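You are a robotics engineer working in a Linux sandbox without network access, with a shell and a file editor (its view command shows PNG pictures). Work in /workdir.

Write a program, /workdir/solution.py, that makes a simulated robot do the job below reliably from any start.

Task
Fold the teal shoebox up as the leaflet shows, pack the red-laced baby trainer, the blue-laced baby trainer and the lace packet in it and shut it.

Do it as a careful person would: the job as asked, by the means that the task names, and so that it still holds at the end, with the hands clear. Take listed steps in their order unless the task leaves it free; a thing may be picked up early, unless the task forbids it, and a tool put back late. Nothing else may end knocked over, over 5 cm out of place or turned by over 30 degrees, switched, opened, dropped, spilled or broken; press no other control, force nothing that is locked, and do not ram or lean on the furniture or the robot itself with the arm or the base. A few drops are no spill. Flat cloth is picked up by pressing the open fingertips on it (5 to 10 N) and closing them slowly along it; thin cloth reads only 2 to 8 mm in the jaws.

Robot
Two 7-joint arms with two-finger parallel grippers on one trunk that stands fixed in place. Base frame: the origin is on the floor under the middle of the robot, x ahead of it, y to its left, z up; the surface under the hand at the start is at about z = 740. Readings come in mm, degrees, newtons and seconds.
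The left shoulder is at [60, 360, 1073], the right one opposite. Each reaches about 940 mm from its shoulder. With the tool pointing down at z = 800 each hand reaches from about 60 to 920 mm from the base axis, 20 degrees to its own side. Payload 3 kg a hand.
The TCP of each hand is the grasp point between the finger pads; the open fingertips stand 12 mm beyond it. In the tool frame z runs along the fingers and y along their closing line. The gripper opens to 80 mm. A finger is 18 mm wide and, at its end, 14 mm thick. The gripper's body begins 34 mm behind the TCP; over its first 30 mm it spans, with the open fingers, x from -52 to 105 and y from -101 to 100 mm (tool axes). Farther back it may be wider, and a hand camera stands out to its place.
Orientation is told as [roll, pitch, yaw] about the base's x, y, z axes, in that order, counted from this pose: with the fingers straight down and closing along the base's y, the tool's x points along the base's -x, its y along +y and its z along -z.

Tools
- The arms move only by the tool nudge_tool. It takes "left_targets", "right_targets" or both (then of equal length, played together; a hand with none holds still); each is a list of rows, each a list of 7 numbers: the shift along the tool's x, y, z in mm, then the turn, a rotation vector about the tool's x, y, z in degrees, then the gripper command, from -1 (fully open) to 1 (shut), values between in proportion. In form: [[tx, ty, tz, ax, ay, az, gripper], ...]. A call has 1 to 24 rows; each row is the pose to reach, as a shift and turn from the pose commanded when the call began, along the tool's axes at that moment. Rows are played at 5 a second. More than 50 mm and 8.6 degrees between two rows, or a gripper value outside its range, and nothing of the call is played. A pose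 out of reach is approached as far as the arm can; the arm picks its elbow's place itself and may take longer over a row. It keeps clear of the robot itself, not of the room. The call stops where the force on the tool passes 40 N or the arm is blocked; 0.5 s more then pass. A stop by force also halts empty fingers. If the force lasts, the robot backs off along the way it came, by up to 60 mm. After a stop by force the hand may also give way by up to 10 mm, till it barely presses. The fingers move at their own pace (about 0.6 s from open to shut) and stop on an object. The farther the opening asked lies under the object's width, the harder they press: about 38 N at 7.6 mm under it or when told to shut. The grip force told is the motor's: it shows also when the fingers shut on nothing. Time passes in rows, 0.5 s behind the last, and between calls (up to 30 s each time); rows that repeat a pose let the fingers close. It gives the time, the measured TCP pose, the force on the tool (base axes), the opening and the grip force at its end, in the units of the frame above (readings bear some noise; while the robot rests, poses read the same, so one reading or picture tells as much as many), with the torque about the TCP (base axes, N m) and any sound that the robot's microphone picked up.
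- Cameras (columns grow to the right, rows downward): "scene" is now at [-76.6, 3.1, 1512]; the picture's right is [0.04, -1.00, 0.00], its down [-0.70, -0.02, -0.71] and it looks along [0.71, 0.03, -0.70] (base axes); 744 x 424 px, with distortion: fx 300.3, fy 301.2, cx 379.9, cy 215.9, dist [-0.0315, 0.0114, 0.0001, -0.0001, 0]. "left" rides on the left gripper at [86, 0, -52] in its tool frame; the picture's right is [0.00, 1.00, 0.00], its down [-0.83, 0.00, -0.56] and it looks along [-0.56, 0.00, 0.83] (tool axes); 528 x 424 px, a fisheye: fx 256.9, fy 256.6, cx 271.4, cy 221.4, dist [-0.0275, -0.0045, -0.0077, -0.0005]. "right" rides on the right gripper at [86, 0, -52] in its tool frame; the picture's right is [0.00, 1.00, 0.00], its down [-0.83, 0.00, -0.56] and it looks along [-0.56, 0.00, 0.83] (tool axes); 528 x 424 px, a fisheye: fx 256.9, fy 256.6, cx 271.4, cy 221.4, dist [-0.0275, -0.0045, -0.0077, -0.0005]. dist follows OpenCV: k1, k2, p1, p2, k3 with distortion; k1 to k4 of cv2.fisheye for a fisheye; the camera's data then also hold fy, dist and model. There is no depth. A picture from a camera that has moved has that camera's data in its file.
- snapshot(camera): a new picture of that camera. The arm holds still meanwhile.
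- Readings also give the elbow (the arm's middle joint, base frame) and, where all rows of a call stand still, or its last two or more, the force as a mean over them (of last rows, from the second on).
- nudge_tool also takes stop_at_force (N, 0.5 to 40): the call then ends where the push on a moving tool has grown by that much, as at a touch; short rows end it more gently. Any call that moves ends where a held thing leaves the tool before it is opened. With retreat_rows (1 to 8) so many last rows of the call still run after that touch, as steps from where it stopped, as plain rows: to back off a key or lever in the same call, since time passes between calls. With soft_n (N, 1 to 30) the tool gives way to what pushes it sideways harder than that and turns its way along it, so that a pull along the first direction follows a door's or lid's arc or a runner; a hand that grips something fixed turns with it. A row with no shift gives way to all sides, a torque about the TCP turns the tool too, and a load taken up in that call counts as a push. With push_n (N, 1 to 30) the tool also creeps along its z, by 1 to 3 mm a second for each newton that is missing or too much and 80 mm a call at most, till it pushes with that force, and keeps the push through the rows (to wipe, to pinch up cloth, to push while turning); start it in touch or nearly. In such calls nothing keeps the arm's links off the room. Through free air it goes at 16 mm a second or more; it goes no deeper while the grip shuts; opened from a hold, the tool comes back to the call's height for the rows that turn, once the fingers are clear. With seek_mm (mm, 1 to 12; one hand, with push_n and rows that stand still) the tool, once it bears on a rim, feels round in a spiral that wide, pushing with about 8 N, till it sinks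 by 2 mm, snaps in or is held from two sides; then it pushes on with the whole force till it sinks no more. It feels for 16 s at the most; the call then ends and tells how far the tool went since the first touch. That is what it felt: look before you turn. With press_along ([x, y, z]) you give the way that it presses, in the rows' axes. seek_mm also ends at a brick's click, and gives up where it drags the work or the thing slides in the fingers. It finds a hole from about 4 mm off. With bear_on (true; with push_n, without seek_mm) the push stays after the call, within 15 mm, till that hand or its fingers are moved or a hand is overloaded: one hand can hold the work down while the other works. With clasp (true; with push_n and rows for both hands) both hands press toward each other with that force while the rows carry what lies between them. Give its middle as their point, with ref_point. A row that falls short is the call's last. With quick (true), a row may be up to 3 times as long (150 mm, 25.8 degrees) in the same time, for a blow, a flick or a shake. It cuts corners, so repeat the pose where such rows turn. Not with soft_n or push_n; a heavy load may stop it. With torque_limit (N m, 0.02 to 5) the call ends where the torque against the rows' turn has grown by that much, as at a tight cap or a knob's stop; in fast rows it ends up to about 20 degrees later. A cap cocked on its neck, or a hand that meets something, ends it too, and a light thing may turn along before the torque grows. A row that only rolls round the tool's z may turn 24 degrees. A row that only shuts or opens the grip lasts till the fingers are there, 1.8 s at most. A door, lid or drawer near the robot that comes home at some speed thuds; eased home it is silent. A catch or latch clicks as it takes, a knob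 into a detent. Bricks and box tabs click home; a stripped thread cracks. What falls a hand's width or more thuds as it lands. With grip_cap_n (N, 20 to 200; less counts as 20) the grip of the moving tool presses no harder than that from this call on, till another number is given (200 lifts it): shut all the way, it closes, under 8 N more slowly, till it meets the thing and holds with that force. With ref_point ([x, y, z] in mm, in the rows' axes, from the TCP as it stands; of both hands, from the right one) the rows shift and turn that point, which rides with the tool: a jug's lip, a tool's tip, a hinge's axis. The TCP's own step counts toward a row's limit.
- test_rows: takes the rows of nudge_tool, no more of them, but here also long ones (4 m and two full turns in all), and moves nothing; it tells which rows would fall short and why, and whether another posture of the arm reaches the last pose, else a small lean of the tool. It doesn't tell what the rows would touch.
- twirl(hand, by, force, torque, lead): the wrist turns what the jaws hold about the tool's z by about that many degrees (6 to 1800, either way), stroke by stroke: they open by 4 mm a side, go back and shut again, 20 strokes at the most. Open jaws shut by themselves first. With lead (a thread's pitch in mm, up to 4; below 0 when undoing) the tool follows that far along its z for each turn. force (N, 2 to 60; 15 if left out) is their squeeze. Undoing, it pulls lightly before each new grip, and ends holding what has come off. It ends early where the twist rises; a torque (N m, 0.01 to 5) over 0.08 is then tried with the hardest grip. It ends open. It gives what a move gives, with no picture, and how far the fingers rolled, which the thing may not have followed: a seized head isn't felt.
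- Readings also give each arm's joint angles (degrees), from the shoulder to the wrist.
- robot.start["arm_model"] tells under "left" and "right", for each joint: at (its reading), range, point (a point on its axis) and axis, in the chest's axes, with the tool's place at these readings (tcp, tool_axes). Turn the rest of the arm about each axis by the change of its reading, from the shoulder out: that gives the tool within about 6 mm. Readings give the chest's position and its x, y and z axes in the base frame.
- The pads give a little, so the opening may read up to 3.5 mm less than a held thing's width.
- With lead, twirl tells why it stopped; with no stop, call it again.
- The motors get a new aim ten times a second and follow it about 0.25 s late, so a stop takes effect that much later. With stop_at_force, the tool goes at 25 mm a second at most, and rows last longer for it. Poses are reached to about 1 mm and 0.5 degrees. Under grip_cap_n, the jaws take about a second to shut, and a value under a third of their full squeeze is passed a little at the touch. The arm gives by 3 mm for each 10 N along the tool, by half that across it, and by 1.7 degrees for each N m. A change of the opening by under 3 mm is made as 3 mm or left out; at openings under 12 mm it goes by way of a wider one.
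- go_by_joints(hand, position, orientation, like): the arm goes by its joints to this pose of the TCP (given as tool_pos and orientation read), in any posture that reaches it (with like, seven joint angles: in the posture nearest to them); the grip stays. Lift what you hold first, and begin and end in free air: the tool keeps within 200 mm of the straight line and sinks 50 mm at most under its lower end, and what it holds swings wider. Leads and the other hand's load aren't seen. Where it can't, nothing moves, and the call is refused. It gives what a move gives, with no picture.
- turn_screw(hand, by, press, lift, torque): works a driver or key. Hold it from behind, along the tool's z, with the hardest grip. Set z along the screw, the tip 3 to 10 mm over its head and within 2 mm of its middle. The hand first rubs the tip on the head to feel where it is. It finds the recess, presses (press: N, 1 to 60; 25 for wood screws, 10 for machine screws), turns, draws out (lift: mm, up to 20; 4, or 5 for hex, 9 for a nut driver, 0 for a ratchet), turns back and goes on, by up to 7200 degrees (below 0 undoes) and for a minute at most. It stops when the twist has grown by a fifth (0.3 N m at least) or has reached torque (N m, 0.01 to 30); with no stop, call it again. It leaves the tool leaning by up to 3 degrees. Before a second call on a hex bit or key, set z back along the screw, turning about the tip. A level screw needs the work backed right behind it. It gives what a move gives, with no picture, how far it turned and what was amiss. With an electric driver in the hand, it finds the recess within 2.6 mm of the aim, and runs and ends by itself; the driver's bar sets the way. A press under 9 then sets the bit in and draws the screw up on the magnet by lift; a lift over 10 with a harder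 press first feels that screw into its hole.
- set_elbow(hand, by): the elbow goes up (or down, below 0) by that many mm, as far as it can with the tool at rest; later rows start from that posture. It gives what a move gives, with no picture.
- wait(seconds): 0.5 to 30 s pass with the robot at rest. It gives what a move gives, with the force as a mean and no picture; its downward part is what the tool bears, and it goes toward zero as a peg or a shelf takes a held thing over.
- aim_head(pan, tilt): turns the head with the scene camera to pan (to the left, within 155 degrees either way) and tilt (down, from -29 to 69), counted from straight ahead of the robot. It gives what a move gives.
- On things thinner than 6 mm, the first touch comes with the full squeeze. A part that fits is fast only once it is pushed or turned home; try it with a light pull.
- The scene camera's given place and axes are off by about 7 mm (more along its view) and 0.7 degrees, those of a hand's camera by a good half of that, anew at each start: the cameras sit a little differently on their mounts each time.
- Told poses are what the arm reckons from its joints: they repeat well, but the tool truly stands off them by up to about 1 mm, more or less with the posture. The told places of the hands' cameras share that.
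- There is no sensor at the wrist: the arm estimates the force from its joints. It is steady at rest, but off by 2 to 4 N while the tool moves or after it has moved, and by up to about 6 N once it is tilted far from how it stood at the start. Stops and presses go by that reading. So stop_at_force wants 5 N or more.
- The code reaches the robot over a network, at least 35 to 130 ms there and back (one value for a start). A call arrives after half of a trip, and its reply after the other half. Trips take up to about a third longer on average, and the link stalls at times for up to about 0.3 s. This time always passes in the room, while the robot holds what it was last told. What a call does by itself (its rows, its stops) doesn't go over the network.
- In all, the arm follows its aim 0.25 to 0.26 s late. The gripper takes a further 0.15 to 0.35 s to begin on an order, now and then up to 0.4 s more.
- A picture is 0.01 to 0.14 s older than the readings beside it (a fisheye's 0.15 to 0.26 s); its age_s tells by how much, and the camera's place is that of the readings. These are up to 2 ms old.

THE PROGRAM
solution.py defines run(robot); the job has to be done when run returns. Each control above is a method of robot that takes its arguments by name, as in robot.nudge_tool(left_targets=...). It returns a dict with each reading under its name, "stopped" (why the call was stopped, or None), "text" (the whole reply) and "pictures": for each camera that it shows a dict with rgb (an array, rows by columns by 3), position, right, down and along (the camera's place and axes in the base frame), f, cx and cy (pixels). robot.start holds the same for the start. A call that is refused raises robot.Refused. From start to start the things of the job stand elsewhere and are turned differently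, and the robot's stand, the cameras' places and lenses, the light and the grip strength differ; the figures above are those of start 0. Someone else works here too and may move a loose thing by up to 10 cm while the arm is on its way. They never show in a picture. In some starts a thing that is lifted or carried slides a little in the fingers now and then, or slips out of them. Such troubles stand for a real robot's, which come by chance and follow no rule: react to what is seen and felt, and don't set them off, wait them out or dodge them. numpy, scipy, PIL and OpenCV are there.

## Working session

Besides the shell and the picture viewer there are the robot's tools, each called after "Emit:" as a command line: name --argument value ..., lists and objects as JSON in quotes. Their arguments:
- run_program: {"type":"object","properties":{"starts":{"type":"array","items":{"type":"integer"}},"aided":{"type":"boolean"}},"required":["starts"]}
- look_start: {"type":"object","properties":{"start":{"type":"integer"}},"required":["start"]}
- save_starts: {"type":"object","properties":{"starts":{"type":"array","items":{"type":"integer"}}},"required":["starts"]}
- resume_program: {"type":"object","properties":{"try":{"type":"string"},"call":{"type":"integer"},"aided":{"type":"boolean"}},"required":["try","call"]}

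Start 0 reads:
t: 0.0
left_tool_pos: [643.9, 204.3, 1043.9]
left_orientation: [0.0, 0.0, 0.0]
left_contact_force: [0.0, 0.0, 0.0]
left_moment: [0.0, 0.0, 0.0]
left_finger_gap: 80.0
left_finger_force: 0.1
left_joint angles: [10.5, 11.0, 4.7, 108.4, -1.0, 60.6, 15.6]
left_elbow: [198.0, 328.0, 1366.8]
right_tool_pos: [504.9, -272.3, 989.1]
right_orientation: [0.0, 0.0, 0.0]
right_contact_force: [0.0, 0.0, 0.0]
right_moment: [0.0, 0.0, 0.0]
right_finger_gap: 80.0
right_finger_force: 0.1
right_joint angles: [6.2, -9.6, 4.9, 142.7, 1.1, 46.8, 10.3]
right_elbow: [87.1, -350.0, 1398.0]
chest position: [0.0, -0.1, 1073.0]
chest axes: [[1.0, 0.0, 0.0], [0.0, 1.0, 0.0], [0.0, 0.0, 1.0]]
head pan, tilt: [2.0, 44.5]
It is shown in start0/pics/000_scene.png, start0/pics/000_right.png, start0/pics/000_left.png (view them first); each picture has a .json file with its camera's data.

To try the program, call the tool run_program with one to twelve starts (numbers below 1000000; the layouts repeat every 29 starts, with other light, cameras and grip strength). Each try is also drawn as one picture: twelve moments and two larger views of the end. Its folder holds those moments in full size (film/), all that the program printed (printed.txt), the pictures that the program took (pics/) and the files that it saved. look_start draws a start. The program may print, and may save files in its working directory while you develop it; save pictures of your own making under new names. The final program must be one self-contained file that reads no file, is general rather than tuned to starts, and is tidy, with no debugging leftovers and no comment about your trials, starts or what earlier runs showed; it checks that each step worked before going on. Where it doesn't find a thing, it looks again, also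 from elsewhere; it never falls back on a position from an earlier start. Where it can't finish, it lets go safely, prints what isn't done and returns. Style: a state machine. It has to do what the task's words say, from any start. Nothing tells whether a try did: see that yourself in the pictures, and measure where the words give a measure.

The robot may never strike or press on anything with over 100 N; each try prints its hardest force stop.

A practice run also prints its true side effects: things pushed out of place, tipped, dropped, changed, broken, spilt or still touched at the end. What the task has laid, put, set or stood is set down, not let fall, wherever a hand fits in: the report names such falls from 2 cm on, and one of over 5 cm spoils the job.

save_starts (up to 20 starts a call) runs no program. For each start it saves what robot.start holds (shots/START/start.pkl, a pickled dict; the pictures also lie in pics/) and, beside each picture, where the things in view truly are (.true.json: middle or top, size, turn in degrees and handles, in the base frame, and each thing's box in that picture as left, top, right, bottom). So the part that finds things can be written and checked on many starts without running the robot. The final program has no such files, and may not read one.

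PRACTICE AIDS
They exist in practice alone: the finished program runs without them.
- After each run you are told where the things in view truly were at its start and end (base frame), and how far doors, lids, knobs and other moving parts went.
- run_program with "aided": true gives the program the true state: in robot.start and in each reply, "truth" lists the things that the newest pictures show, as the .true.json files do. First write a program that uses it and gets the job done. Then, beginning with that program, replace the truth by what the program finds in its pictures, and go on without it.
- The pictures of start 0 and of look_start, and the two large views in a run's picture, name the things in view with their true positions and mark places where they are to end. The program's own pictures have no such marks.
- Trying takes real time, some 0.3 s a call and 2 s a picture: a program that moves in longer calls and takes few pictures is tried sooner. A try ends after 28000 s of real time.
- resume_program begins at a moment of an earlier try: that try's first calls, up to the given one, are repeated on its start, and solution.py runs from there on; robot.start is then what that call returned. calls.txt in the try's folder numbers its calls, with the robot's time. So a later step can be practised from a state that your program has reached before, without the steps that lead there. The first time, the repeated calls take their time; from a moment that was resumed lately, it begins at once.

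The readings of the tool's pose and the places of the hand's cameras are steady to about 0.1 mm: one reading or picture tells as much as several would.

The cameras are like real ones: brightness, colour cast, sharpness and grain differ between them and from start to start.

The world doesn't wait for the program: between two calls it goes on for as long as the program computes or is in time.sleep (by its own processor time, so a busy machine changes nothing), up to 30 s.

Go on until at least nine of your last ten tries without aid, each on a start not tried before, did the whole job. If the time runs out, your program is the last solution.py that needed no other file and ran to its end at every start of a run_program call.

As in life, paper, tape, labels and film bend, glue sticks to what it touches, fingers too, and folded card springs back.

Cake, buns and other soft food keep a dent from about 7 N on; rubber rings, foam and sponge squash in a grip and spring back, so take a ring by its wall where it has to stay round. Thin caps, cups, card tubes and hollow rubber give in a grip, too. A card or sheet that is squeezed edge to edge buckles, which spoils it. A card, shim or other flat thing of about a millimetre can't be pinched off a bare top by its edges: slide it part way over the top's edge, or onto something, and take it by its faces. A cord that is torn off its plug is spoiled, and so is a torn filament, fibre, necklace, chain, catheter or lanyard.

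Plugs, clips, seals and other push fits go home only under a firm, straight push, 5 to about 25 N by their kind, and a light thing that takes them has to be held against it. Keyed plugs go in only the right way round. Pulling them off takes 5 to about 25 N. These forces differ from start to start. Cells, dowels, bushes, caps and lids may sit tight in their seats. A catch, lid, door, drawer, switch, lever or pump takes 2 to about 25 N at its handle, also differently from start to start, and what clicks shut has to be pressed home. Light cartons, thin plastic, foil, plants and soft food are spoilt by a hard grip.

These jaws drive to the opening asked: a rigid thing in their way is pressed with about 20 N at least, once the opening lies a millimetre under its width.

```bash
cd /workdir; ls -laR . | head -50; cat start0/pics/*.json; nproc; free -g; python3 -c "import cv2, numpy, scipy; print(cv2.__version__, numpy.__version__, scipy.__version__)"
```

```text
.:
total 16
drwxr-xr-x  4 agent agent 4096 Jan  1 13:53 .
drwxr-xr-x 22 root  root  4096 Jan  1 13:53 ..
drwxr-xr-x  2 agent agent 4096 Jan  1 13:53 pics
drwxr-xr-x  3 agent agent 4096 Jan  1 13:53 start0

./pics:
total 8
drwxr-xr-x 2 agent agent 4096 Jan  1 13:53 .
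drwxr-xr-x 4 agent agent 4096 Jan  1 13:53 ..

./start0:
total 12
drwxr-xr-x 3 agent agent 4096 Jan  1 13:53 .
drwxr-xr-x 4 agent agent 4096 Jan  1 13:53 ..
drwxr-xr-x 2 agent agent 4096 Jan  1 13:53 pics

./start0/pics:
total 1056
drwxr-xr-x 2 agent agent   4096 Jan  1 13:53 .
drwxr-xr-x 3 agent agent   4096 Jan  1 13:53 ..
-rw-r--r-- 1 agent agent    272 Jan  1  1970 000_left.json
-rw-r--r-- 1 agent agent 281887 Jan  1  1970 000_left.png
-rw-r--r-- 1 agent agent    272 Jan  1  1970 000_right.json
-rw-r--r-- 1 agent agent 322740 Jan  1  1970 000_right.png
-rw-r--r-- 1 agent agent    272 Jan  1  1970 000_scene.json
-rw-r--r-- 1 agent agent 451085 Jan  1  1970 000_scene.png
{"position": [558.0, 204.2, 1095.6], "right": [-0.0008, 1.0, -0.0015], "down": [0.8265, 0.0014, 0.563], "along": [0.563, -0.0007, -0.8265], "f": 256.9, "cx": 271.4, "cy": 221.4, "fy": 256.6, "dist": [-0.0275, -0.0045, -0.0077, -0.0005], "model": "fisheye", "age_s": 0.201}{"position": [418.4, -272.4, 1040.1], "right": [-0.0003, 1.0, -0.0013], "down": [0.8257, 0.001, 0.564], "along": [0.564, -0.0009, -0.8257], "f": 256.9, "cx": 271.4, "cy": 221.4, "fy": 256.6, "dist": [-0.0275, -0.0045, -0.0077, -0.0005], "model": "fisheye", "age_s": 0.231}{"position": [-76.6, 3.1, 1512.0], "right": [0.0352, -0.9994, 0.0], "down": [-0.7008, -0.0247, -0.7129], "along": [0.7125, 0.0251, -0.7013], "f": 300.3, "cx": 379.9, "cy": 215.9, "fy": 301.2, "dist": [-0.0315, 0.0114, 0.0001, -0.0001, 0], "model": "radial", "age_s": 0.13}2
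               total        used        free      shared  buff/cache   available
Mem:               3           0           3           0           0           3
Swap:              0           0           0
4.12.0 2.3.5 1.16.1
```

View /workdir/start0/pics/000_scene.png

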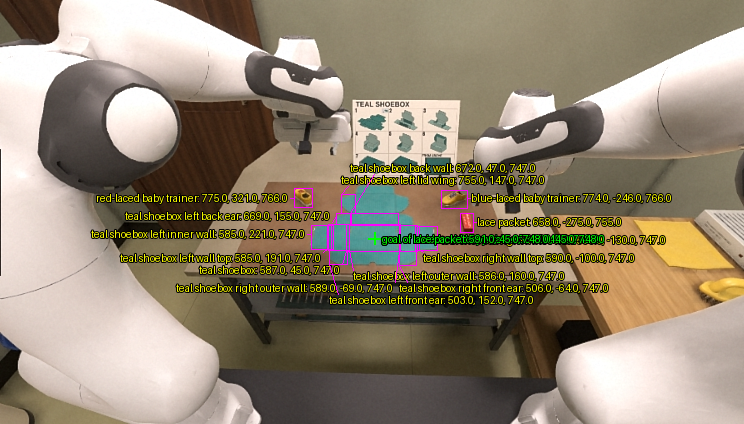

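View /workdir/start0/pics/000_right.png

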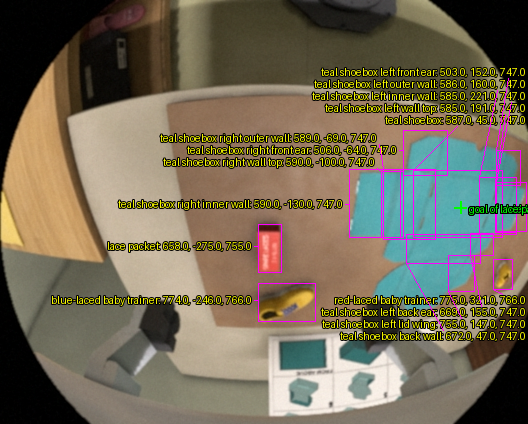

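View /workdir/start0/pics/000_left.png

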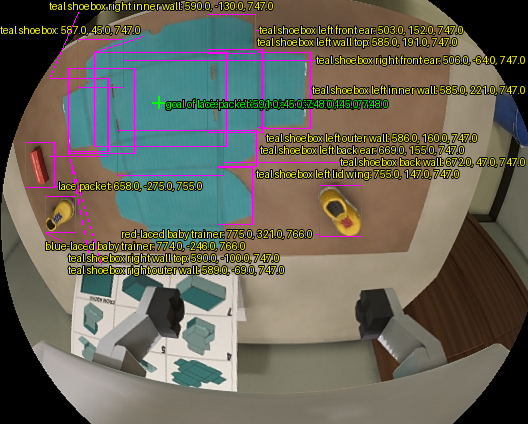

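Emit:
save_starts --starts '[0,1,2,3,4,5,6,7,8,9,10,11,12,13,14,15,16,17,18,19]'

```text
shots/0: start.pkl, pics/000_scene.true.json, pics/000_right.true.json, pics/000_left.true.json
shots/1: start.pkl, pics/000_scene.true.json, pics/000_right.true.json, pics/000_left.true.json
shots/2: start.pkl, pics/000_scene.true.json, pics/000_right.true.json, pics/000_left.true.json
shots/3: start.pkl, pics/000_scene.true.json, pics/000_right.true.json, pics/000_left.true.json
shots/4: start.pkl, pics/000_scene.true.json, pics/000_right.true.json, pics/000_left.true.json
shots/5: start.pkl, pics/000_scene.true.json, pics/000_right.true.json, pics/000_left.true.json
shots/6: start.pkl, pics/000_scene.true.json, pics/000_right.true.json, pics/000_left.true.json
shots/7: start.pkl, pics/000_scene.true.json, pics/000_right.true.json, pics/000_left.true.json
shots/8: start.pkl, pics/000_scene.true.json, pics/000_right.true.json, pics/000_left.true.json
shots/9: start.pkl, pics/000_scene.true.json, pics/000_right.true.json, pics/000_left.true.json
shots/10: start.pkl, pics/000_scene.true.json, pics/000_right.true.json, pics/000_left.true.json
shots/11: start.pkl, pics/000_scene.true.json, pics/000_right.true.json, pics/000_left.true.json
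shots/12: start.pkl, pics/000_scene.true.json, pics/000_right.true.json, pics/000_left.true.json
shots/13: start.pkl, pics/000_scene.true.json, pics/000_right.true.json, pics/000_left.true.json
shots/14: start.pkl, pics/000_scene.true.json, pics/000_right.true.json, pics/000_left.true.json
shots/15: start.pkl, pics/000_scene.true.json, pics/000_right.true.json, pics/000_left.true.json
shots/16: start.pkl, pics/000_scene.true.json, pics/000_right.true.json, pics/000_left.true.json
shots/17: start.pkl, pics/000_scene.true.json, pics/000_right.true.json, pics/000_left.true.json
shots/18: start.pkl, pics/000_scene.true.json, pics/000_right.true.json, pics/000_left.true.json
shots/19: start.pkl, pics/000_scene.true.json, pics/000_right.true.json, pics/000_left.true.json
```

```bash
cd /workdir; ls shots/0 shots/0/pics; cat shots/0/pics/000_scene.true.json; echo; python3 -c "
import pickle
d=pickle.load(open('shots/0/start.pkl','rb'))
for k,v in d.items():
    if k=='pictures':
        for c,p in v.items(): print(c,{a:(b if a!='rgb' else b.shape) for a,b in p.items()})
    else: print(k,':',v)
"
```

```text
shots/0:
pics
start.pkl

shots/0/pics:
000_left.json
000_left.png
000_left.true.json
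000_right.json
000_right.png
000_right.true.json
000_scene.json
000_scene.png
000_scene.true.json
{"time_s": 0.0, "things": [{"name": "teal shoebox", "centre": [587.0, 45.0, 747.0], "size": [171.0, 112.0, 2.0], "yaw": -89.0, "tilt": 0, "foot_top_z": [746.0, 748.0], "box": [346, 224, 400, 251]}, {"name": "red-laced baby trainer", "centre": [775.0, 321.0, 766.0], "size": [45.0, 105.0, 39.0], "yaw": -49.0, "tilt": 0, "foot_top_z": [746.0, 785.0], "box": [294, 188, 312, 207]}, {"name": "teal shoebox inside", "top": [591.0, 45.0, 748.0], "size": [132.0, 86.0], "yaw": -89.0}, {"name": "blue-laced baby trainer", "centre": [774.0, -246.0, 766.0], "size": [45.0, 105.0, 39.0], "yaw": 23.0, "tilt": 0, "foot_top_z": [746.0, 785.0], "box": [441, 190, 467, 208]}, {"name": "lace packet", "centre": [658.0, -275.0, 755.0], "size": [30.0, 75.0, 18.0], "yaw": 89.0, "tilt": 0, "foot_top_z": [746.0, 764.0], "box": [460, 213, 473, 232]}, {"name": "teal shoebox right inner wall", "centre": [590.0, -130.0, 747.0], "handles": [[590.0, -151.0, 747.0]], "moves": "turns", "axis": [-1.0, -0.02, 0.0], "pivot": [590.0, -102.0, 747.0], "now": -0.0, "shut_open": [90.0, 0.0], "box": [417, 226, 437, 250]}, {"name": "teal shoebox left back ear", "centre": [669.0, 155.0, 747.0], "handles": [[664.0, 174.0, 747.0]], "moves": "turns", "axis": [1.0, 0.02, 0.0], "pivot": [671.0, 130.0, 747.0], "now": 0.0, "shut_open": [90.0, 0.0], "box": [336, 213, 351, 224]}, {"name": "teal shoebox left wall top", "centre": [585.0, 191.0, 747.0], "moves": "turns", "axis": [1.0, 0.02, 0.0], "pivot": [585.0, 188.0, 747.0], "now": -0.0, "shut_open": [90.0, 0.0], "box": [327, 225, 333, 249]}, {"name": "teal shoebox left inner wall", "centre": [585.0, 221.0, 747.0], "handles": [[584.0, 241.0, 747.0]], "moves": "turns", "axis": [1.0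, 0.02, 0.0], "pivot": [585.0, 193.0, 747.0], "now": -0.0, "shut_open": [90.0, 0.0], "box": [311, 225, 331, 249]}, {"name": "teal shoebox left outer wall", "centre": [586.0, 160.0, 747.0], "moves": "turns", "axis": [1.0, 0.02, 0.0], "pivot": [586.0, 131.0, 747.0], "now": 0.0, "shut_open": [90.0, 0.0], "box": [328, 224, 349, 250]}, {"name": "teal shoebox right wall top", "centre": [590.0, -100.0, 747.0], "moves": "turns", "axis": [-1.0, -0.02, 0.0], "pivot": [590.0, -97.0, 747.0], "now": -0.0, "shut_open": [90.0, 0.0], "box": [415, 226, 419, 250]}, {"name": "teal shoebox right front ear", "centre": [506.0, -64.0, 747.0], "handles": [[510.0, -83.0, 747.0]], "moves": "turns", "axis": [-1.0, -0.02, 0.0], "pivot": [504.0, -39.0, 747.0], "now": -0.0, "shut_open": [90.0, 0.0], "box": [399, 251, 416, 265]}, {"name": "teal shoebox left lid wing", "centre": [755.0, 147.0, 747.0], "handles": [[767.0, 167.0, 747.0]], "moves": "turns", "axis": [1.0, 0.02, 0.0], "pivot": [753.0, 126.0, 747.0], "now": 0.0, "shut_open": [90.0, 0.0], "box": [341, 194, 355, 213]}, {"name": "teal shoebox right outer wall", "centre": [589.0, -69.0, 747.0], "moves": "turns", "axis": [-1.0, -0.02, 0.0], "pivot": [589.0, -40.0, 747.0], "now": 0.0, "shut_open": [90.0, 0.0], "box": [399, 225, 417, 251]}, {"name": "teal shoebox left front ear", "centre": [503.0, 152.0, 747.0], "handles": [[506.0, 172.0, 747.0]], "moves": "turns", "axis": [1.0, 0.02, 0.0], "pivot": [501.0, 127.0, 747.0], "now": -0.0, "shut_open": [90.0, 0.0], "box": [329, 250, 347, 264]}, {"name": "teal shoebox back wall", "centre": [672.0, 47.0, 747.0], "moves": "turns", "axis": [0.02, -1.0, 0.0], "pivot": [643.0, 46.0, 747.0], "now": -0.0, "shut_open": [90.0, 0.0], "box": [350, 213, 398, 225]}]}
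stopped : None
text : t: 0.0
left_tool_pos: [643.9, 204.3, 1043.9]
left_orientation: [0.0, 0.0, 0.0]
left_contact_force: [0.0, 0.0, 0.0]
left_moment: [0.0, 0.0, 0.0]
left_finger_gap: 80.0
left_finger_force: 0.1
left_joint angles: [10.5, 11.0, 4.7, 108.4, -1.0, 60.6, 15.6]
left_elbow: [198.0, 328.0, 1366.8]
right_tool_pos: [504.9, -272.3, 989.1]
right_orientation: [0.0, 0.0, 0.0]
right_contact_force: [0.0, 0.0, 0.0]
right_moment: [0.0, 0.0, 0.0]
right_finger_gap: 80.0
right_finger_force: 0.1
right_joint angles: [6.2, -9.6, 4.9, 142.7, 1.1, 46.8, 10.3]
right_elbow: [87.1, -350.0, 1398.0]
chest position: [0.0, -0.1, 1073.0]
chest axes: [[1.0, 0.0, 0.0], [0.0, 1.0, 0.0], [0.0, 0.0, 1.0]]
head pan, tilt: [2.0, 44.5]
t : 0.0
left_tool_pos : [643.9, 204.3, 1043.9]
left_orientation : [0.0, 0.0, 0.0]
left_contact_force : [0.0, 0.0, 0.0]
left_moment : [0.0, 0.0, 0.0]
left_finger_gap : 80.0
left_finger_force : 0.1
left_joint angles : [10.5, 11.0, 4.7, 108.4, -1.0, 60.6, 15.6]
left_elbow : [198.0, 328.0, 1366.8]
right_tool_pos : [504.9, -272.3, 989.1]
right_orientation : [0.0, 0.0, 0.0]
right_contact_force : [0.0, 0.0, 0.0]
right_moment : [0.0, 0.0, 0.0]
right_finger_gap : 80.0
right_finger_force : 0.1
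right_joint angles : [6.2, -9.6, 4.9, 142.7, 1.1, 46.8, 10.3]
right_elbow : [87.1, -350.0, 1398.0]
chest position : [0.0, -0.1, 1073.0]
chest axes : [[1.0, 0.0, 0.0], [0.0, 1.0, 0.0], [0.0, 0.0, 1.0]]
head pan, tilt : [2.0, 44.5]
scene {'position': array([ -76.6,    3.1, 1512. ]), 'right': array([ 0.0352, -0.9994,  0.    ]), 'down': array([-0.7008, -0.0247, -0.7129]), 'along': array([ 0.7125,  0.0251, -0.7013]), 'f': 300.3, 'cx': 379.9, 'cy': 215.9, 'fy': 301.2, 'dist': array([-0.0315,  0.0114,  0.0001, -0.0001,  0.    ]), 'model': 'radial', 'age_s': 0.13, 'rgb': (424, 744, 3)}
right {'position': array([ 418.4, -272.4, 1040.1]), 'right': array([-3.0e-04,  1.0e+00, -1.3e-03]), 'down': array([0.8257, 0.001 , 0.564 ]), 'along': array([ 0.564 , -0.0009, -0.8257]), 'f': 256.9, 'cx': 271.4, 'cy': 221.4, 'fy': 256.6, 'dist': array([-0.0275, -0.0045, -0.0077, -0.0005]), 'model': 'fisheye', 'age_s': 0.231, 'rgb': (424, 528, 3)}
left {'position': array([ 558. ,  204.2, 1095.6]), 'right': array([-8.0e-04,  1.0e+00, -1.5e-03]), 'down': array([0.8265, 0.0014, 0.563 ]), 'along': array([ 5.630e-01, -7.000e-04, -8.265e-01]), 'f': 256.9, 'cx': 271.4, 'cy': 221.4, 'fy': 256.6, 'dist': array([-0.0275, -0.0045, -0.0077, -0.0005]), 'model': 'fisheye', 'age_s': 0.201, 'rgb': (424, 528, 3)}
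arm_model : {'left': {'at': [10.49, 11.04, 4.71, 108.37, -1.03, 60.65, 15.62], 'range': [[-164.0, 164.0], [-99.0, 99.0], [-164.0, 164.0], [6.0, 174.0], [-164.0, 164.0], [-33.0, 179.0], [-209.0, 119.0]], 'point': [[60.0, 360.0, 0.0], [60.0, 360.0, 0.0], [119.5, 349.0, 310.1], [197.6, 327.6, 294.4], [559.3, 228.1, 178.0], [559.3, 228.1, 178.0], [644.0, 204.4, 70.9]], 'axis': [[0.0, 0.0, -1.0], [0.182, 0.9833, 0.0], [-0.1883, 0.0349, -0.9815], [0.2606, 0.9653, -0.0157], [-0.8393, 0.2346, 0.4904], [0.2691, 0.9631, 0.0], [0.0003, 0.0, 1.0]], 'slides': [False, False, False, False, False, False, False], 'tcp': [644.0, 204.4, -29.1], 'tool_axes': [[-1.0, 0.0, 0.0003], [0.0, 1.0, 0.0], [-0.0003, 0.0, -1.0]]}, 'right': {'at': [6.24, -9.63, 4.9, 142.72, 1.14, 46.83, 10.31], 'range': [[-164.0, 164.0], [-99.0, 99.0], [-164.0, 164.0], [6.0, 174.0], [-164.0, 164.0], [-33.0, 179.0], [-209.0, 119.0]], 'point': [[60.0, -360.0, 0.0], [60.0, -360.0, 0.0], [7.5, -365.7, 311.6], [87.3, -349.9, 325.3], [418.2, -288.1, 123.0], [418.2, -288.1, 123.0], [504.9, -272.3, 16.1]], 'axis': [[0.0, 0.0, 1.0], [-0.1087, 0.9941, 0.0], [-0.1662, -0.0182, 0.9859], [-0.192, 0.9813, -0.0143], [0.7181, 0.1306, -0.6835], [-0.1787, 0.9839, 0.0003], [0.0007, 0.0004, -1.0]], 'slides': [False, False, False, False, False, False, False], 'tcp': [505.0, -272.3, -83.9], 'tool_axes': [[-1.0, 0.0002, -0.0007], [0.0002, 1.0, 0.0004], [0.0007, 0.0004, -1.0]]}}
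```

Emit:
save_starts --starts '[20,21,22,23,24,25,26,27,28]'

```text
shots/20: start.pkl, pics/000_scene.true.json, pics/000_right.true.json, pics/000_left.true.json
shots/21: start.pkl, pics/000_scene.true.json, pics/000_right.true.json, pics/000_left.true.json
shots/22: start.pkl, pics/000_scene.true.json, pics/000_right.true.json, pics/000_left.true.json
shots/23: start.pkl, pics/000_scene.true.json, pics/000_right.true.json, pics/000_left.true.json
shots/24: start.pkl, pics/000_scene.true.json, pics/000_right.true.json, pics/000_left.true.json
shots/25: start.pkl, pics/000_scene.true.json, pics/000_right.true.json, pics/000_left.true.json
shots/26: start.pkl, pics/000_scene.true.json, pics/000_right.true.json, pics/000_left.true.json
shots/27: start.pkl, pics/000_scene.true.json, pics/000_right.true.json, pics/000_left.true.json
shots/28: start.pkl, pics/000_scene.true.json, pics/000_right.true.json, pics/000_left.true.json
```

```bash
cd /workdir; python3 -c "
import json,glob
for s in range(29):
    th={}
    for c in ['scene','left','right']:
        for t in json.load(open(f'shots/{s}/pics/000_{c}.true.json'))['things']: th[t['name']]=t
    b=th['teal shoebox']
    import pickle
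    d=pickle.load(open(f'shots/{s}/start.pkl','rb'))
    print(s,b['centre'],b['size'],b['yaw'],'|',*[(th[n]['centre'],th[n]['size'],th[n]['yaw']) if n in th else None for n in ['red-laced baby trainer','blue-laced baby trainer','lace packet']], d['left_tool_pos'],d['right_tool_pos'],d['head pan, tilt'])
    if s==0:
        for n,t in th.items(): print('   ',n,t)
    others=[n for n in th if 'teal shoebox' not in n and 'trainer' not in n and 'lace' not in n]
    if others: print('   others',others)
"
python3 -c "
import cv2,numpy as np
ims=[cv2.imread(f'shots/{s}/pics/000_scene.png')[60:340,200:560] for s in range(29)]
ims.append(ims[0]*0)
cv2.imwrite('pics/all_scene.png',np.vstack([np.hstack(ims[i*5:i*5+5]) for i in range(6)]))
im=cv2.imread('shots/0/pics/000_scene.png')[80:300,270:500]
cv2.imwrite('pics/z.png',cv2.resize(im,None,fx=5,fy=5,interpolation=cv2.INTER_CUBIC))
"
```

```text
0 [587.0, 45.0, 747.0] [171.0, 112.0, 2.0] -89.0 | ([775.0, 321.0, 766.0], [45.0, 105.0, 39.0], -49.0) ([774.0, -246.0, 766.0], [45.0, 105.0, 39.0], 23.0) ([658.0, -275.0, 755.0], [30.0, 75.0, 18.0], 89.0) [643.9, 204.3, 1043.9] [504.9, -272.3, 989.1] [2.0, 44.5]
    teal shoebox {'name': 'teal shoebox', 'centre': [587.0, 45.0, 747.0], 'size': [171.0, 112.0, 2.0], 'yaw': -89.0, 'tilt': 0, 'foot_top_z': [746.0, 748.0], 'box': [413, 170, 502, 237]}
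    red-laced baby trainer {'name': 'red-laced baby trainer', 'centre': [775.0, 321.0, 766.0], 'size': [45.0, 105.0, 39.0], 'yaw': -49.0, 'tilt': 0, 'foot_top_z': [746.0, 785.0], 'box': [493, 259, 512, 289]}
    teal shoebox inside {'name': 'teal shoebox inside', 'top': [591.0, 45.0, 748.0], 'size': [132.0, 86.0], 'yaw': -89.0}
    blue-laced baby trainer {'name': 'blue-laced baby trainer', 'centre': [774.0, -246.0, 766.0], 'size': [45.0, 105.0, 39.0], 'yaw': 23.0, 'tilt': 0, 'foot_top_z': [746.0, 785.0], 'box': [258, 283, 315, 321]}
    lace packet {'name': 'lace packet', 'centre': [658.0, -275.0, 755.0], 'size': [30.0, 75.0, 18.0], 'yaw': 89.0, 'tilt': 0, 'foot_top_z': [746.0, 764.0], 'box': [258, 224, 281, 272]}
    teal shoebox right inner wall {'name': 'teal shoebox right inner wall', 'centre': [590.0, -130.0, 747.0], 'handles': [[590.0, -151.0, 747.0]], 'moves': 'turns', 'axis': [-1.0, -0.02, 0.0], 'pivot': [590.0, -102.0, 747.0], 'now': -0.0, 'shut_open': [90.0, 0.0], 'box': [349, 169, 400, 237]}
    teal shoebox left back ear {'name': 'teal shoebox left back ear', 'centre': [669.0, 155.0, 747.0], 'handles': [[664.0, 174.0, 747.0]], 'moves': 'turns', 'axis': [1.0, 0.02, 0.0], 'pivot': [671.0, 130.0, 747.0], 'now': 0.0, 'shut_open': [90.0, 0.0], 'box': [470, 233, 493, 255]}
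    teal shoebox left wall top {'name': 'teal shoebox left wall top', 'centre': [585.0, 191.0, 747.0], 'moves': 'turns', 'axis': [1.0, 0.02, 0.0], 'pivot': [585.0, 188.0, 747.0], 'now': -0.0, 'shut_open': [90.0, 0.0], 'box': [495, 182, 516, 232]}
    teal shoebox left inner wall {'name': 'teal shoebox left inner wall', 'centre': [585.0, 221.0, 747.0], 'handles': [[584.0, 241.0, 747.0]], 'moves': 'turns', 'axis': [1.0, 0.02, 0.0], 'pivot': [585.0, 193.0, 747.0], 'now': -0.0, 'shut_open': [90.0, 0.0], 'box': [496, 182, 526, 231]}
    teal shoebox left outer wall {'name': 'teal shoebox left outer wall', 'centre': [586.0, 160.0, 747.0], 'moves': 'turns', 'axis': [1.0, 0.02, 0.0], 'pivot': [586.0, 131.0, 747.0], 'now': 0.0, 'shut_open': [90.0, 0.0], 'box': [479, 177, 516, 234]}
    teal shoebox right wall top {'name': 'teal shoebox right wall top', 'centre': [590.0, -100.0, 747.0], 'moves': 'turns', 'axis': [-1.0, -0.02, 0.0], 'pivot': [590.0, -97.0, 747.0], 'now': -0.0, 'shut_open': [90.0, 0.0], 'box': [381, 171, 403, 237]}
    teal shoebox right front ear {'name': 'teal shoebox right front ear', 'centre': [506.0, -64.0, 747.0], 'handles': [[510.0, -83.0, 747.0]], 'moves': 'turns', 'axis': [-1.0, -0.02, 0.0], 'pivot': [504.0, -39.0, 747.0], 'now': -0.0, 'shut_open': [90.0, 0.0], 'box': [403, 130, 447, 175]}
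    teal shoebox left lid wing {'name': 'teal shoebox left lid wing', 'centre': [755.0, 147.0, 747.0], 'handles': [[767.0, 167.0, 747.0]], 'moves': 'turns', 'axis': [1.0, 0.02, 0.0], 'pivot': [753.0, 126.0, 747.0], 'now': 0.0, 'shut_open': [90.0, 0.0], 'box': [448, 255, 474, 291]}
    teal shoebox right outer wall {'name': 'teal shoebox right outer wall', 'centre': [589.0, -69.0, 747.0], 'moves': 'turns', 'axis': [-1.0, -0.02, 0.0], 'pivot': [589.0, -40.0, 747.0], 'now': 0.0, 'shut_open': [90.0, 0.0], 'box': [383, 169, 435, 239]}
    teal shoebox left front ear {'name': 'teal shoebox left front ear', 'centre': [503.0, 152.0, 747.0], 'handles': [[506.0, 172.0, 747.0]], 'moves': 'turns', 'axis': [1.0, 0.02, 0.0], 'pivot': [501.0, 127.0, 747.0], 'now': -0.0, 'shut_open': [90.0, 0.0], 'box': [496, 150, 520, 185]}
    teal shoebox back wall {'name': 'teal shoebox back wall', 'centre': [672.0, 47.0, 747.0], 'moves': 'turns', 'axis': [0.02, -1.0, 0.0], 'pivot': [643.0, 46.0, 747.0], 'now': -0.0, 'shut_open': [90.0, 0.0], 'box': [406, 234, 480, 263]}
1 [559.0, 24.0, 747.0] [171.0, 112.0, 2.0] -116.0 | ([659.0, 279.0, 766.0], [45.0, 105.0, 39.0], -90.0) ([701.0, -269.0, 766.0], [45.0, 105.0, 39.0], -38.0) ([560.0, -399.0, 755.0], [30.0, 75.0, 18.0], 98.0) [653.8, 212.7, 1050.1] [483.6, -274.1, 1059.8] [-3.6, 48.0]
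2 [637.0, -75.0, 747.0] [171.0, 112.0, 2.0] 47.0 | ([750.0, 226.0, 766.0], [45.0, 105.0, 39.0], -160.0) ([749.0, -272.0, 766.0], [45.0, 105.0, 39.0], 107.0) ([470.0, -310.0, 755.0], [30.0, 75.0, 18.0], 5.0) [522.1, 106.6, 1070.1] [534.8, -276.9, 1005.0] [-0.9, 47.6]
3 [680.0, -37.0, 747.0] [171.0, 112.0, 2.0] 41.0 | ([777.0, 185.0, 766.0], [45.0, 105.0, 39.0], -89.0) ([790.0, -276.0, 766.0], [45.0, 105.0, 39.0], -108.0) ([542.0, -349.0, 755.0], [30.0, 75.0, 18.0], 110.0) [526.2, 112.9, 1087.3] [601.8, -315.5, 1088.7] [-2.9, 45.3]
   others ['packing kit board']
4 [531.0, 37.0, 747.0] [171.0, 112.0, 2.0] -90.0 | ([706.0, 297.0, 766.0], [45.0, 105.0, 39.0], 153.0) ([674.0, -168.0, 766.0], [45.0, 105.0, 39.0], 63.0) ([442.0, -220.0, 755.0], [30.0, 75.0, 18.0], 2.0) [617.7, 320.1, 1066.8] [495.3, -177.2, 1033.4] [-1.2, 47.9]
5 [535.0, 25.0, 747.0] [171.0, 112.0, 2.0] -90.0 | ([647.0, 289.0, 766.0], [45.0, 105.0, 39.0], 143.0) ([664.0, -202.0, 766.0], [45.0, 105.0, 39.0], 73.0) ([514.0, -222.0, 755.0], [30.0, 75.0, 18.0], -84.0) [644.4, 247.5, 1066.7] [520.1, -206.2, 1082.3] [3.3, 48.2]
6 [651.0, 24.0, 747.0] [171.0, 112.0, 2.0] 150.0 | ([772.0, 232.0, 766.0], [45.0, 105.0, 39.0], 84.0) ([790.0, -248.0, 766.0], [45.0, 105.0, 39.0], 127.0) ([508.0, -299.0, 755.0], [30.0, 75.0, 18.0], -1.0) [631.0, 208.7, 1062.2] [565.0, -292.1, 1043.1] [0.4, 47.2]
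   others ['packing kit board']
7 [609.0, 36.0, 747.0] [171.0, 112.0, 2.0] -176.0 | ([754.0, 241.0, 766.0], [45.0, 105.0, 39.0], 162.0) ([733.0, -293.0, 766.0], [45.0, 105.0, 39.0], 109.0) ([488.0, -244.0, 755.0], [30.0, 75.0, 18.0], 35.0) [602.5, 198.5, 998.7] [536.2, -264.0, 1059.6] [2.5, 48.4]
   others ['packing kit board']
8 [541.0, 43.0, 747.0] [171.0, 112.0, 2.0] -90.0 | ([655.0, 284.0, 766.0], [45.0, 105.0, 39.0], -127.0) ([715.0, -229.0, 766.0], [45.0, 105.0, 39.0], -158.0) ([492.0, -322.0, 755.0], [30.0, 75.0, 18.0], -6.0) [553.2, 182.5, 1031.6] [576.7, -207.4, 1043.0] [-4.5, 47.0]
   others ['packing kit board']
9 [580.0, -11.0, 747.0] [171.0, 112.0, 2.0] -90.0 | ([766.0, 187.0, 766.0], [45.0, 105.0, 39.0], 71.0) ([777.0, -222.0, 766.0], [45.0, 105.0, 39.0], -26.0) ([591.0, -252.0, 755.0], [30.0, 75.0, 18.0], -64.0) [671.0, 194.6, 987.1] [467.5, -256.1, 1030.4] [-2.1, 45.0]
   others ['packing kit board']
10 [619.0, -70.0, 747.0] [171.0, 112.0, 2.0] 24.0 | ([750.0, 168.0, 766.0], [45.0, 105.0, 39.0], 95.0) ([704.0, -309.0, 766.0], [45.0, 105.0, 39.0], -90.0) ([450.0, -325.0, 755.0], [30.0, 75.0, 18.0], -131.0) [586.1, 139.0, 1031.2] [462.6, -366.5, 1034.0] [-10.9, 46.3]
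   others ['packing kit board']
11 [588.0, 28.0, 747.0] [171.0, 112.0, 2.0] -89.0 | ([724.0, 322.0, 766.0], [45.0, 105.0, 39.0], -53.0) ([721.0, -190.0, 766.0], [45.0, 105.0, 39.0], -171.0) ([624.0, -347.0, 755.0], [30.0, 75.0, 18.0], 113.0) [545.4, 198.2, 995.1] [495.7, -261.1, 1024.9] [-2.5, 46.1]
   others ['packing kit board']
12 [561.0, 32.0, 747.0] [171.0, 112.0, 2.0] -127.0 | ([667.0, 293.0, 766.0], [45.0, 105.0, 39.0], 76.0) ([727.0, -264.0, 766.0], [45.0, 105.0, 39.0], 131.0) ([534.0, -303.0, 755.0], [30.0, 75.0, 18.0], -40.0) [556.3, 231.8, 1084.1] [540.0, -246.8, 1070.0] [4.8, 48.4]
13 [585.0, 25.0, 747.0] [171.0, 112.0, 2.0] -90.0 | ([769.0, 258.0, 766.0], [45.0, 105.0, 39.0], 121.0) ([721.0, -239.0, 766.0], [45.0, 105.0, 39.0], 5.0) ([545.0, -328.0, 755.0], [30.0, 75.0, 18.0], 105.0) [554.6, 144.0, 1025.6] [491.9, -202.0, 989.7] [-9.0, 46.3]
14 [534.0, -9.0, 747.0] [171.0, 112.0, 2.0] -90.0 | ([749.0, 172.0, 766.0], [45.0, 105.0, 39.0], -87.0) ([724.0, -235.0, 766.0], [45.0, 105.0, 39.0], 25.0) ([465.0, -259.0, 755.0], [30.0, 75.0, 18.0], 115.0) [615.2, 255.4, 1011.1] [588.0, -283.4, 1078.3] [1.3, 48.5]
15 [649.0, 63.0, 747.0] [171.0, 112.0, 2.0] 160.0 | ([703.0, 267.0, 766.0], [45.0, 105.0, 39.0], -26.0) ([808.0, -276.0, 766.0], [45.0, 105.0, 39.0], 139.0) ([682.0, -329.0, 755.0], [30.0, 75.0, 18.0], 151.0) [541.6, 204.7, 1035.8] [636.9, -247.9, 1024.8] [0.0, 45.1]
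16 [587.0, 24.0, 747.0] [171.0, 112.0, 2.0] -103.0 | ([775.0, 270.0, 766.0], [45.0, 105.0, 39.0], 122.0) ([742.0, -293.0, 766.0], [45.0, 105.0, 39.0], 157.0) ([598.0, -260.0, 755.0], [30.0, 75.0, 18.0], -52.0) [505.5, 159.9, 1002.3] [468.1, -280.9, 1066.0] [-4.8, 46.5]
   others ['packing kit board']
17 [608.0, -87.0, 747.0] [171.0, 112.0, 2.0] -3.0 | ([655.0, 275.0, 766.0], [45.0, 105.0, 39.0], -90.0) ([664.0, -295.0, 766.0], [45.0, 105.0, 39.0], 135.0) ([469.0, -377.0, 755.0], [30.0, 75.0, 18.0], -54.0) [517.9, 138.6, 1074.2] [500.3, -355.9, 1043.3] [-8.2, 46.7]
   others ['packing kit board']
18 [626.0, -30.0, 747.0] [171.0, 112.0, 2.0] -13.0 | ([652.0, 301.0, 766.0], [45.0, 105.0, 39.0], -90.0) ([739.0, -270.0, 766.0], [45.0, 105.0, 39.0], -166.0) ([631.0, -324.0, 755.0], [30.0, 75.0, 18.0], 162.0) [656.8, 226.1, 1049.5] [492.8, -295.3, 1047.3] [-4.3, 45.9]
   others ['packing kit board']
19 [586.0, 12.0, 747.0] [171.0, 112.0, 2.0] -90.0 | ([766.0, 211.0, 766.0], [45.0, 105.0, 39.0], -68.0) ([791.0, -260.0, 766.0], [45.0, 105.0, 39.0], 22.0) ([658.0, -284.0, 755.0], [30.0, 75.0, 18.0], -16.0) [530.0, 197.2, 1046.6] [511.5, -210.1, 1015.8] [-7.2, 45.0]
20 [609.0, 64.0, 747.0] [171.0, 112.0, 2.0] -75.0 | ([784.0, 314.0, 766.0], [45.0, 105.0, 39.0], -95.0) ([792.0, -215.0, 766.0], [45.0, 105.0, 39.0], 92.0) ([682.0, -303.0, 755.0], [30.0, 75.0, 18.0], -3.0) [643.1, 252.1, 980.8] [640.6, -253.9, 991.6] [-2.1, 45.2]
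21 [540.0, 15.0, 747.0] [171.0, 112.0, 2.0] -89.0 | ([708.0, 317.0, 766.0], [45.0, 105.0, 39.0], 130.0) ([692.0, -239.0, 766.0], [45.0, 105.0, 39.0], 45.0) ([468.0, -281.0, 755.0], [30.0, 75.0, 18.0], 42.0) [525.7, 255.4, 1080.9] [654.9, -237.7, 1029.9] [-14.5, 38.5]
22 [500.0, 8.0, 747.0] [171.0, 112.0, 2.0] -90.0 | ([677.0, 228.0, 766.0], [45.0, 105.0, 39.0], -133.0) ([695.0, -265.0, 766.0], [45.0, 105.0, 39.0], 123.0) ([460.0, -289.0, 755.0], [30.0, 75.0, 18.0], 123.0) [599.7, 241.4, 1077.2] [458.9, -264.1, 989.2] [0.5, 49.0]
23 [594.0, 19.0, 747.0] [171.0, 112.0, 2.0] -141.0 | ([675.0, 251.0, 766.0], [45.0, 105.0, 39.0], 38.0) ([747.0, -302.0, 766.0], [45.0, 105.0, 39.0], -141.0) ([530.0, -344.0, 755.0], [30.0, 75.0, 18.0], 21.0) [596.5, 255.2, 1066.5] [600.7, -313.3, 993.5] [1.6, 48.6]
24 [585.0, -25.0, 747.0] [171.0, 112.0, 2.0] -90.0 | ([746.0, 236.0, 766.0], [45.0, 105.0, 39.0], -82.0) ([738.0, -306.0, 766.0], [45.0, 105.0, 39.0], -63.0) ([566.0, -360.0, 755.0], [30.0, 75.0, 18.0], 164.0) [665.1, 201.0, 1034.6] [527.6, -257.7, 991.9] [-6.7, 45.5]
25 [545.0, -11.0, 747.0] [171.0, 112.0, 2.0] -90.0 | ([760.0, 163.0, 766.0], [45.0, 105.0, 39.0], -73.0) ([747.0, -236.0, 766.0], [45.0, 105.0, 39.0], -142.0) ([487.0, -364.0, 755.0], [30.0, 75.0, 18.0], 81.0) [661.2, 210.2, 996.8] [469.1, -332.8, 1044.6] [-10.2, 46.6]
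   others ['packing kit board']
26 [547.0, -50.0, 747.0] [171.0, 112.0, 2.0] -107.0 | ([724.0, 145.0, 766.0], [45.0, 105.0, 39.0], -145.0) ([749.0, -357.0, 766.0], [45.0, 105.0, 39.0], 147.0) ([641.0, -285.0, 755.0], [30.0, 75.0, 18.0], -71.0) [648.8, 158.5, 1022.0] [425.9, -304.7, 1060.0] [-2.1, 47.0]
27 [533.0, 36.0, 747.0] [171.0, 112.0, 2.0] -90.0 | ([722.0, 331.0, 766.0], [45.0, 105.0, 39.0], 127.0) ([698.0, -240.0, 766.0], [45.0, 105.0, 39.0], 117.0) ([436.0, -264.0, 755.0], [30.0, 75.0, 18.0], -146.0) [635.4, 225.3, 1005.8] [599.1, -262.1, 981.3] [3.3, 49.5]
   others ['packing kit board']
28 [691.0, -36.0, 747.0] [171.0, 112.0, 2.0] 42.0 | ([738.0, 318.0, 766.0], [45.0, 105.0, 39.0], -176.0) ([702.0, -248.0, 766.0], [45.0, 105.0, 39.0], 84.0) ([569.0, -352.0, 755.0], [30.0, 75.0, 18.0], -34.0) [632.2, 136.8, 1019.6] [518.9, -303.4, 1046.3] [-6.9, 45.2]
   others ['packing kit board']
```

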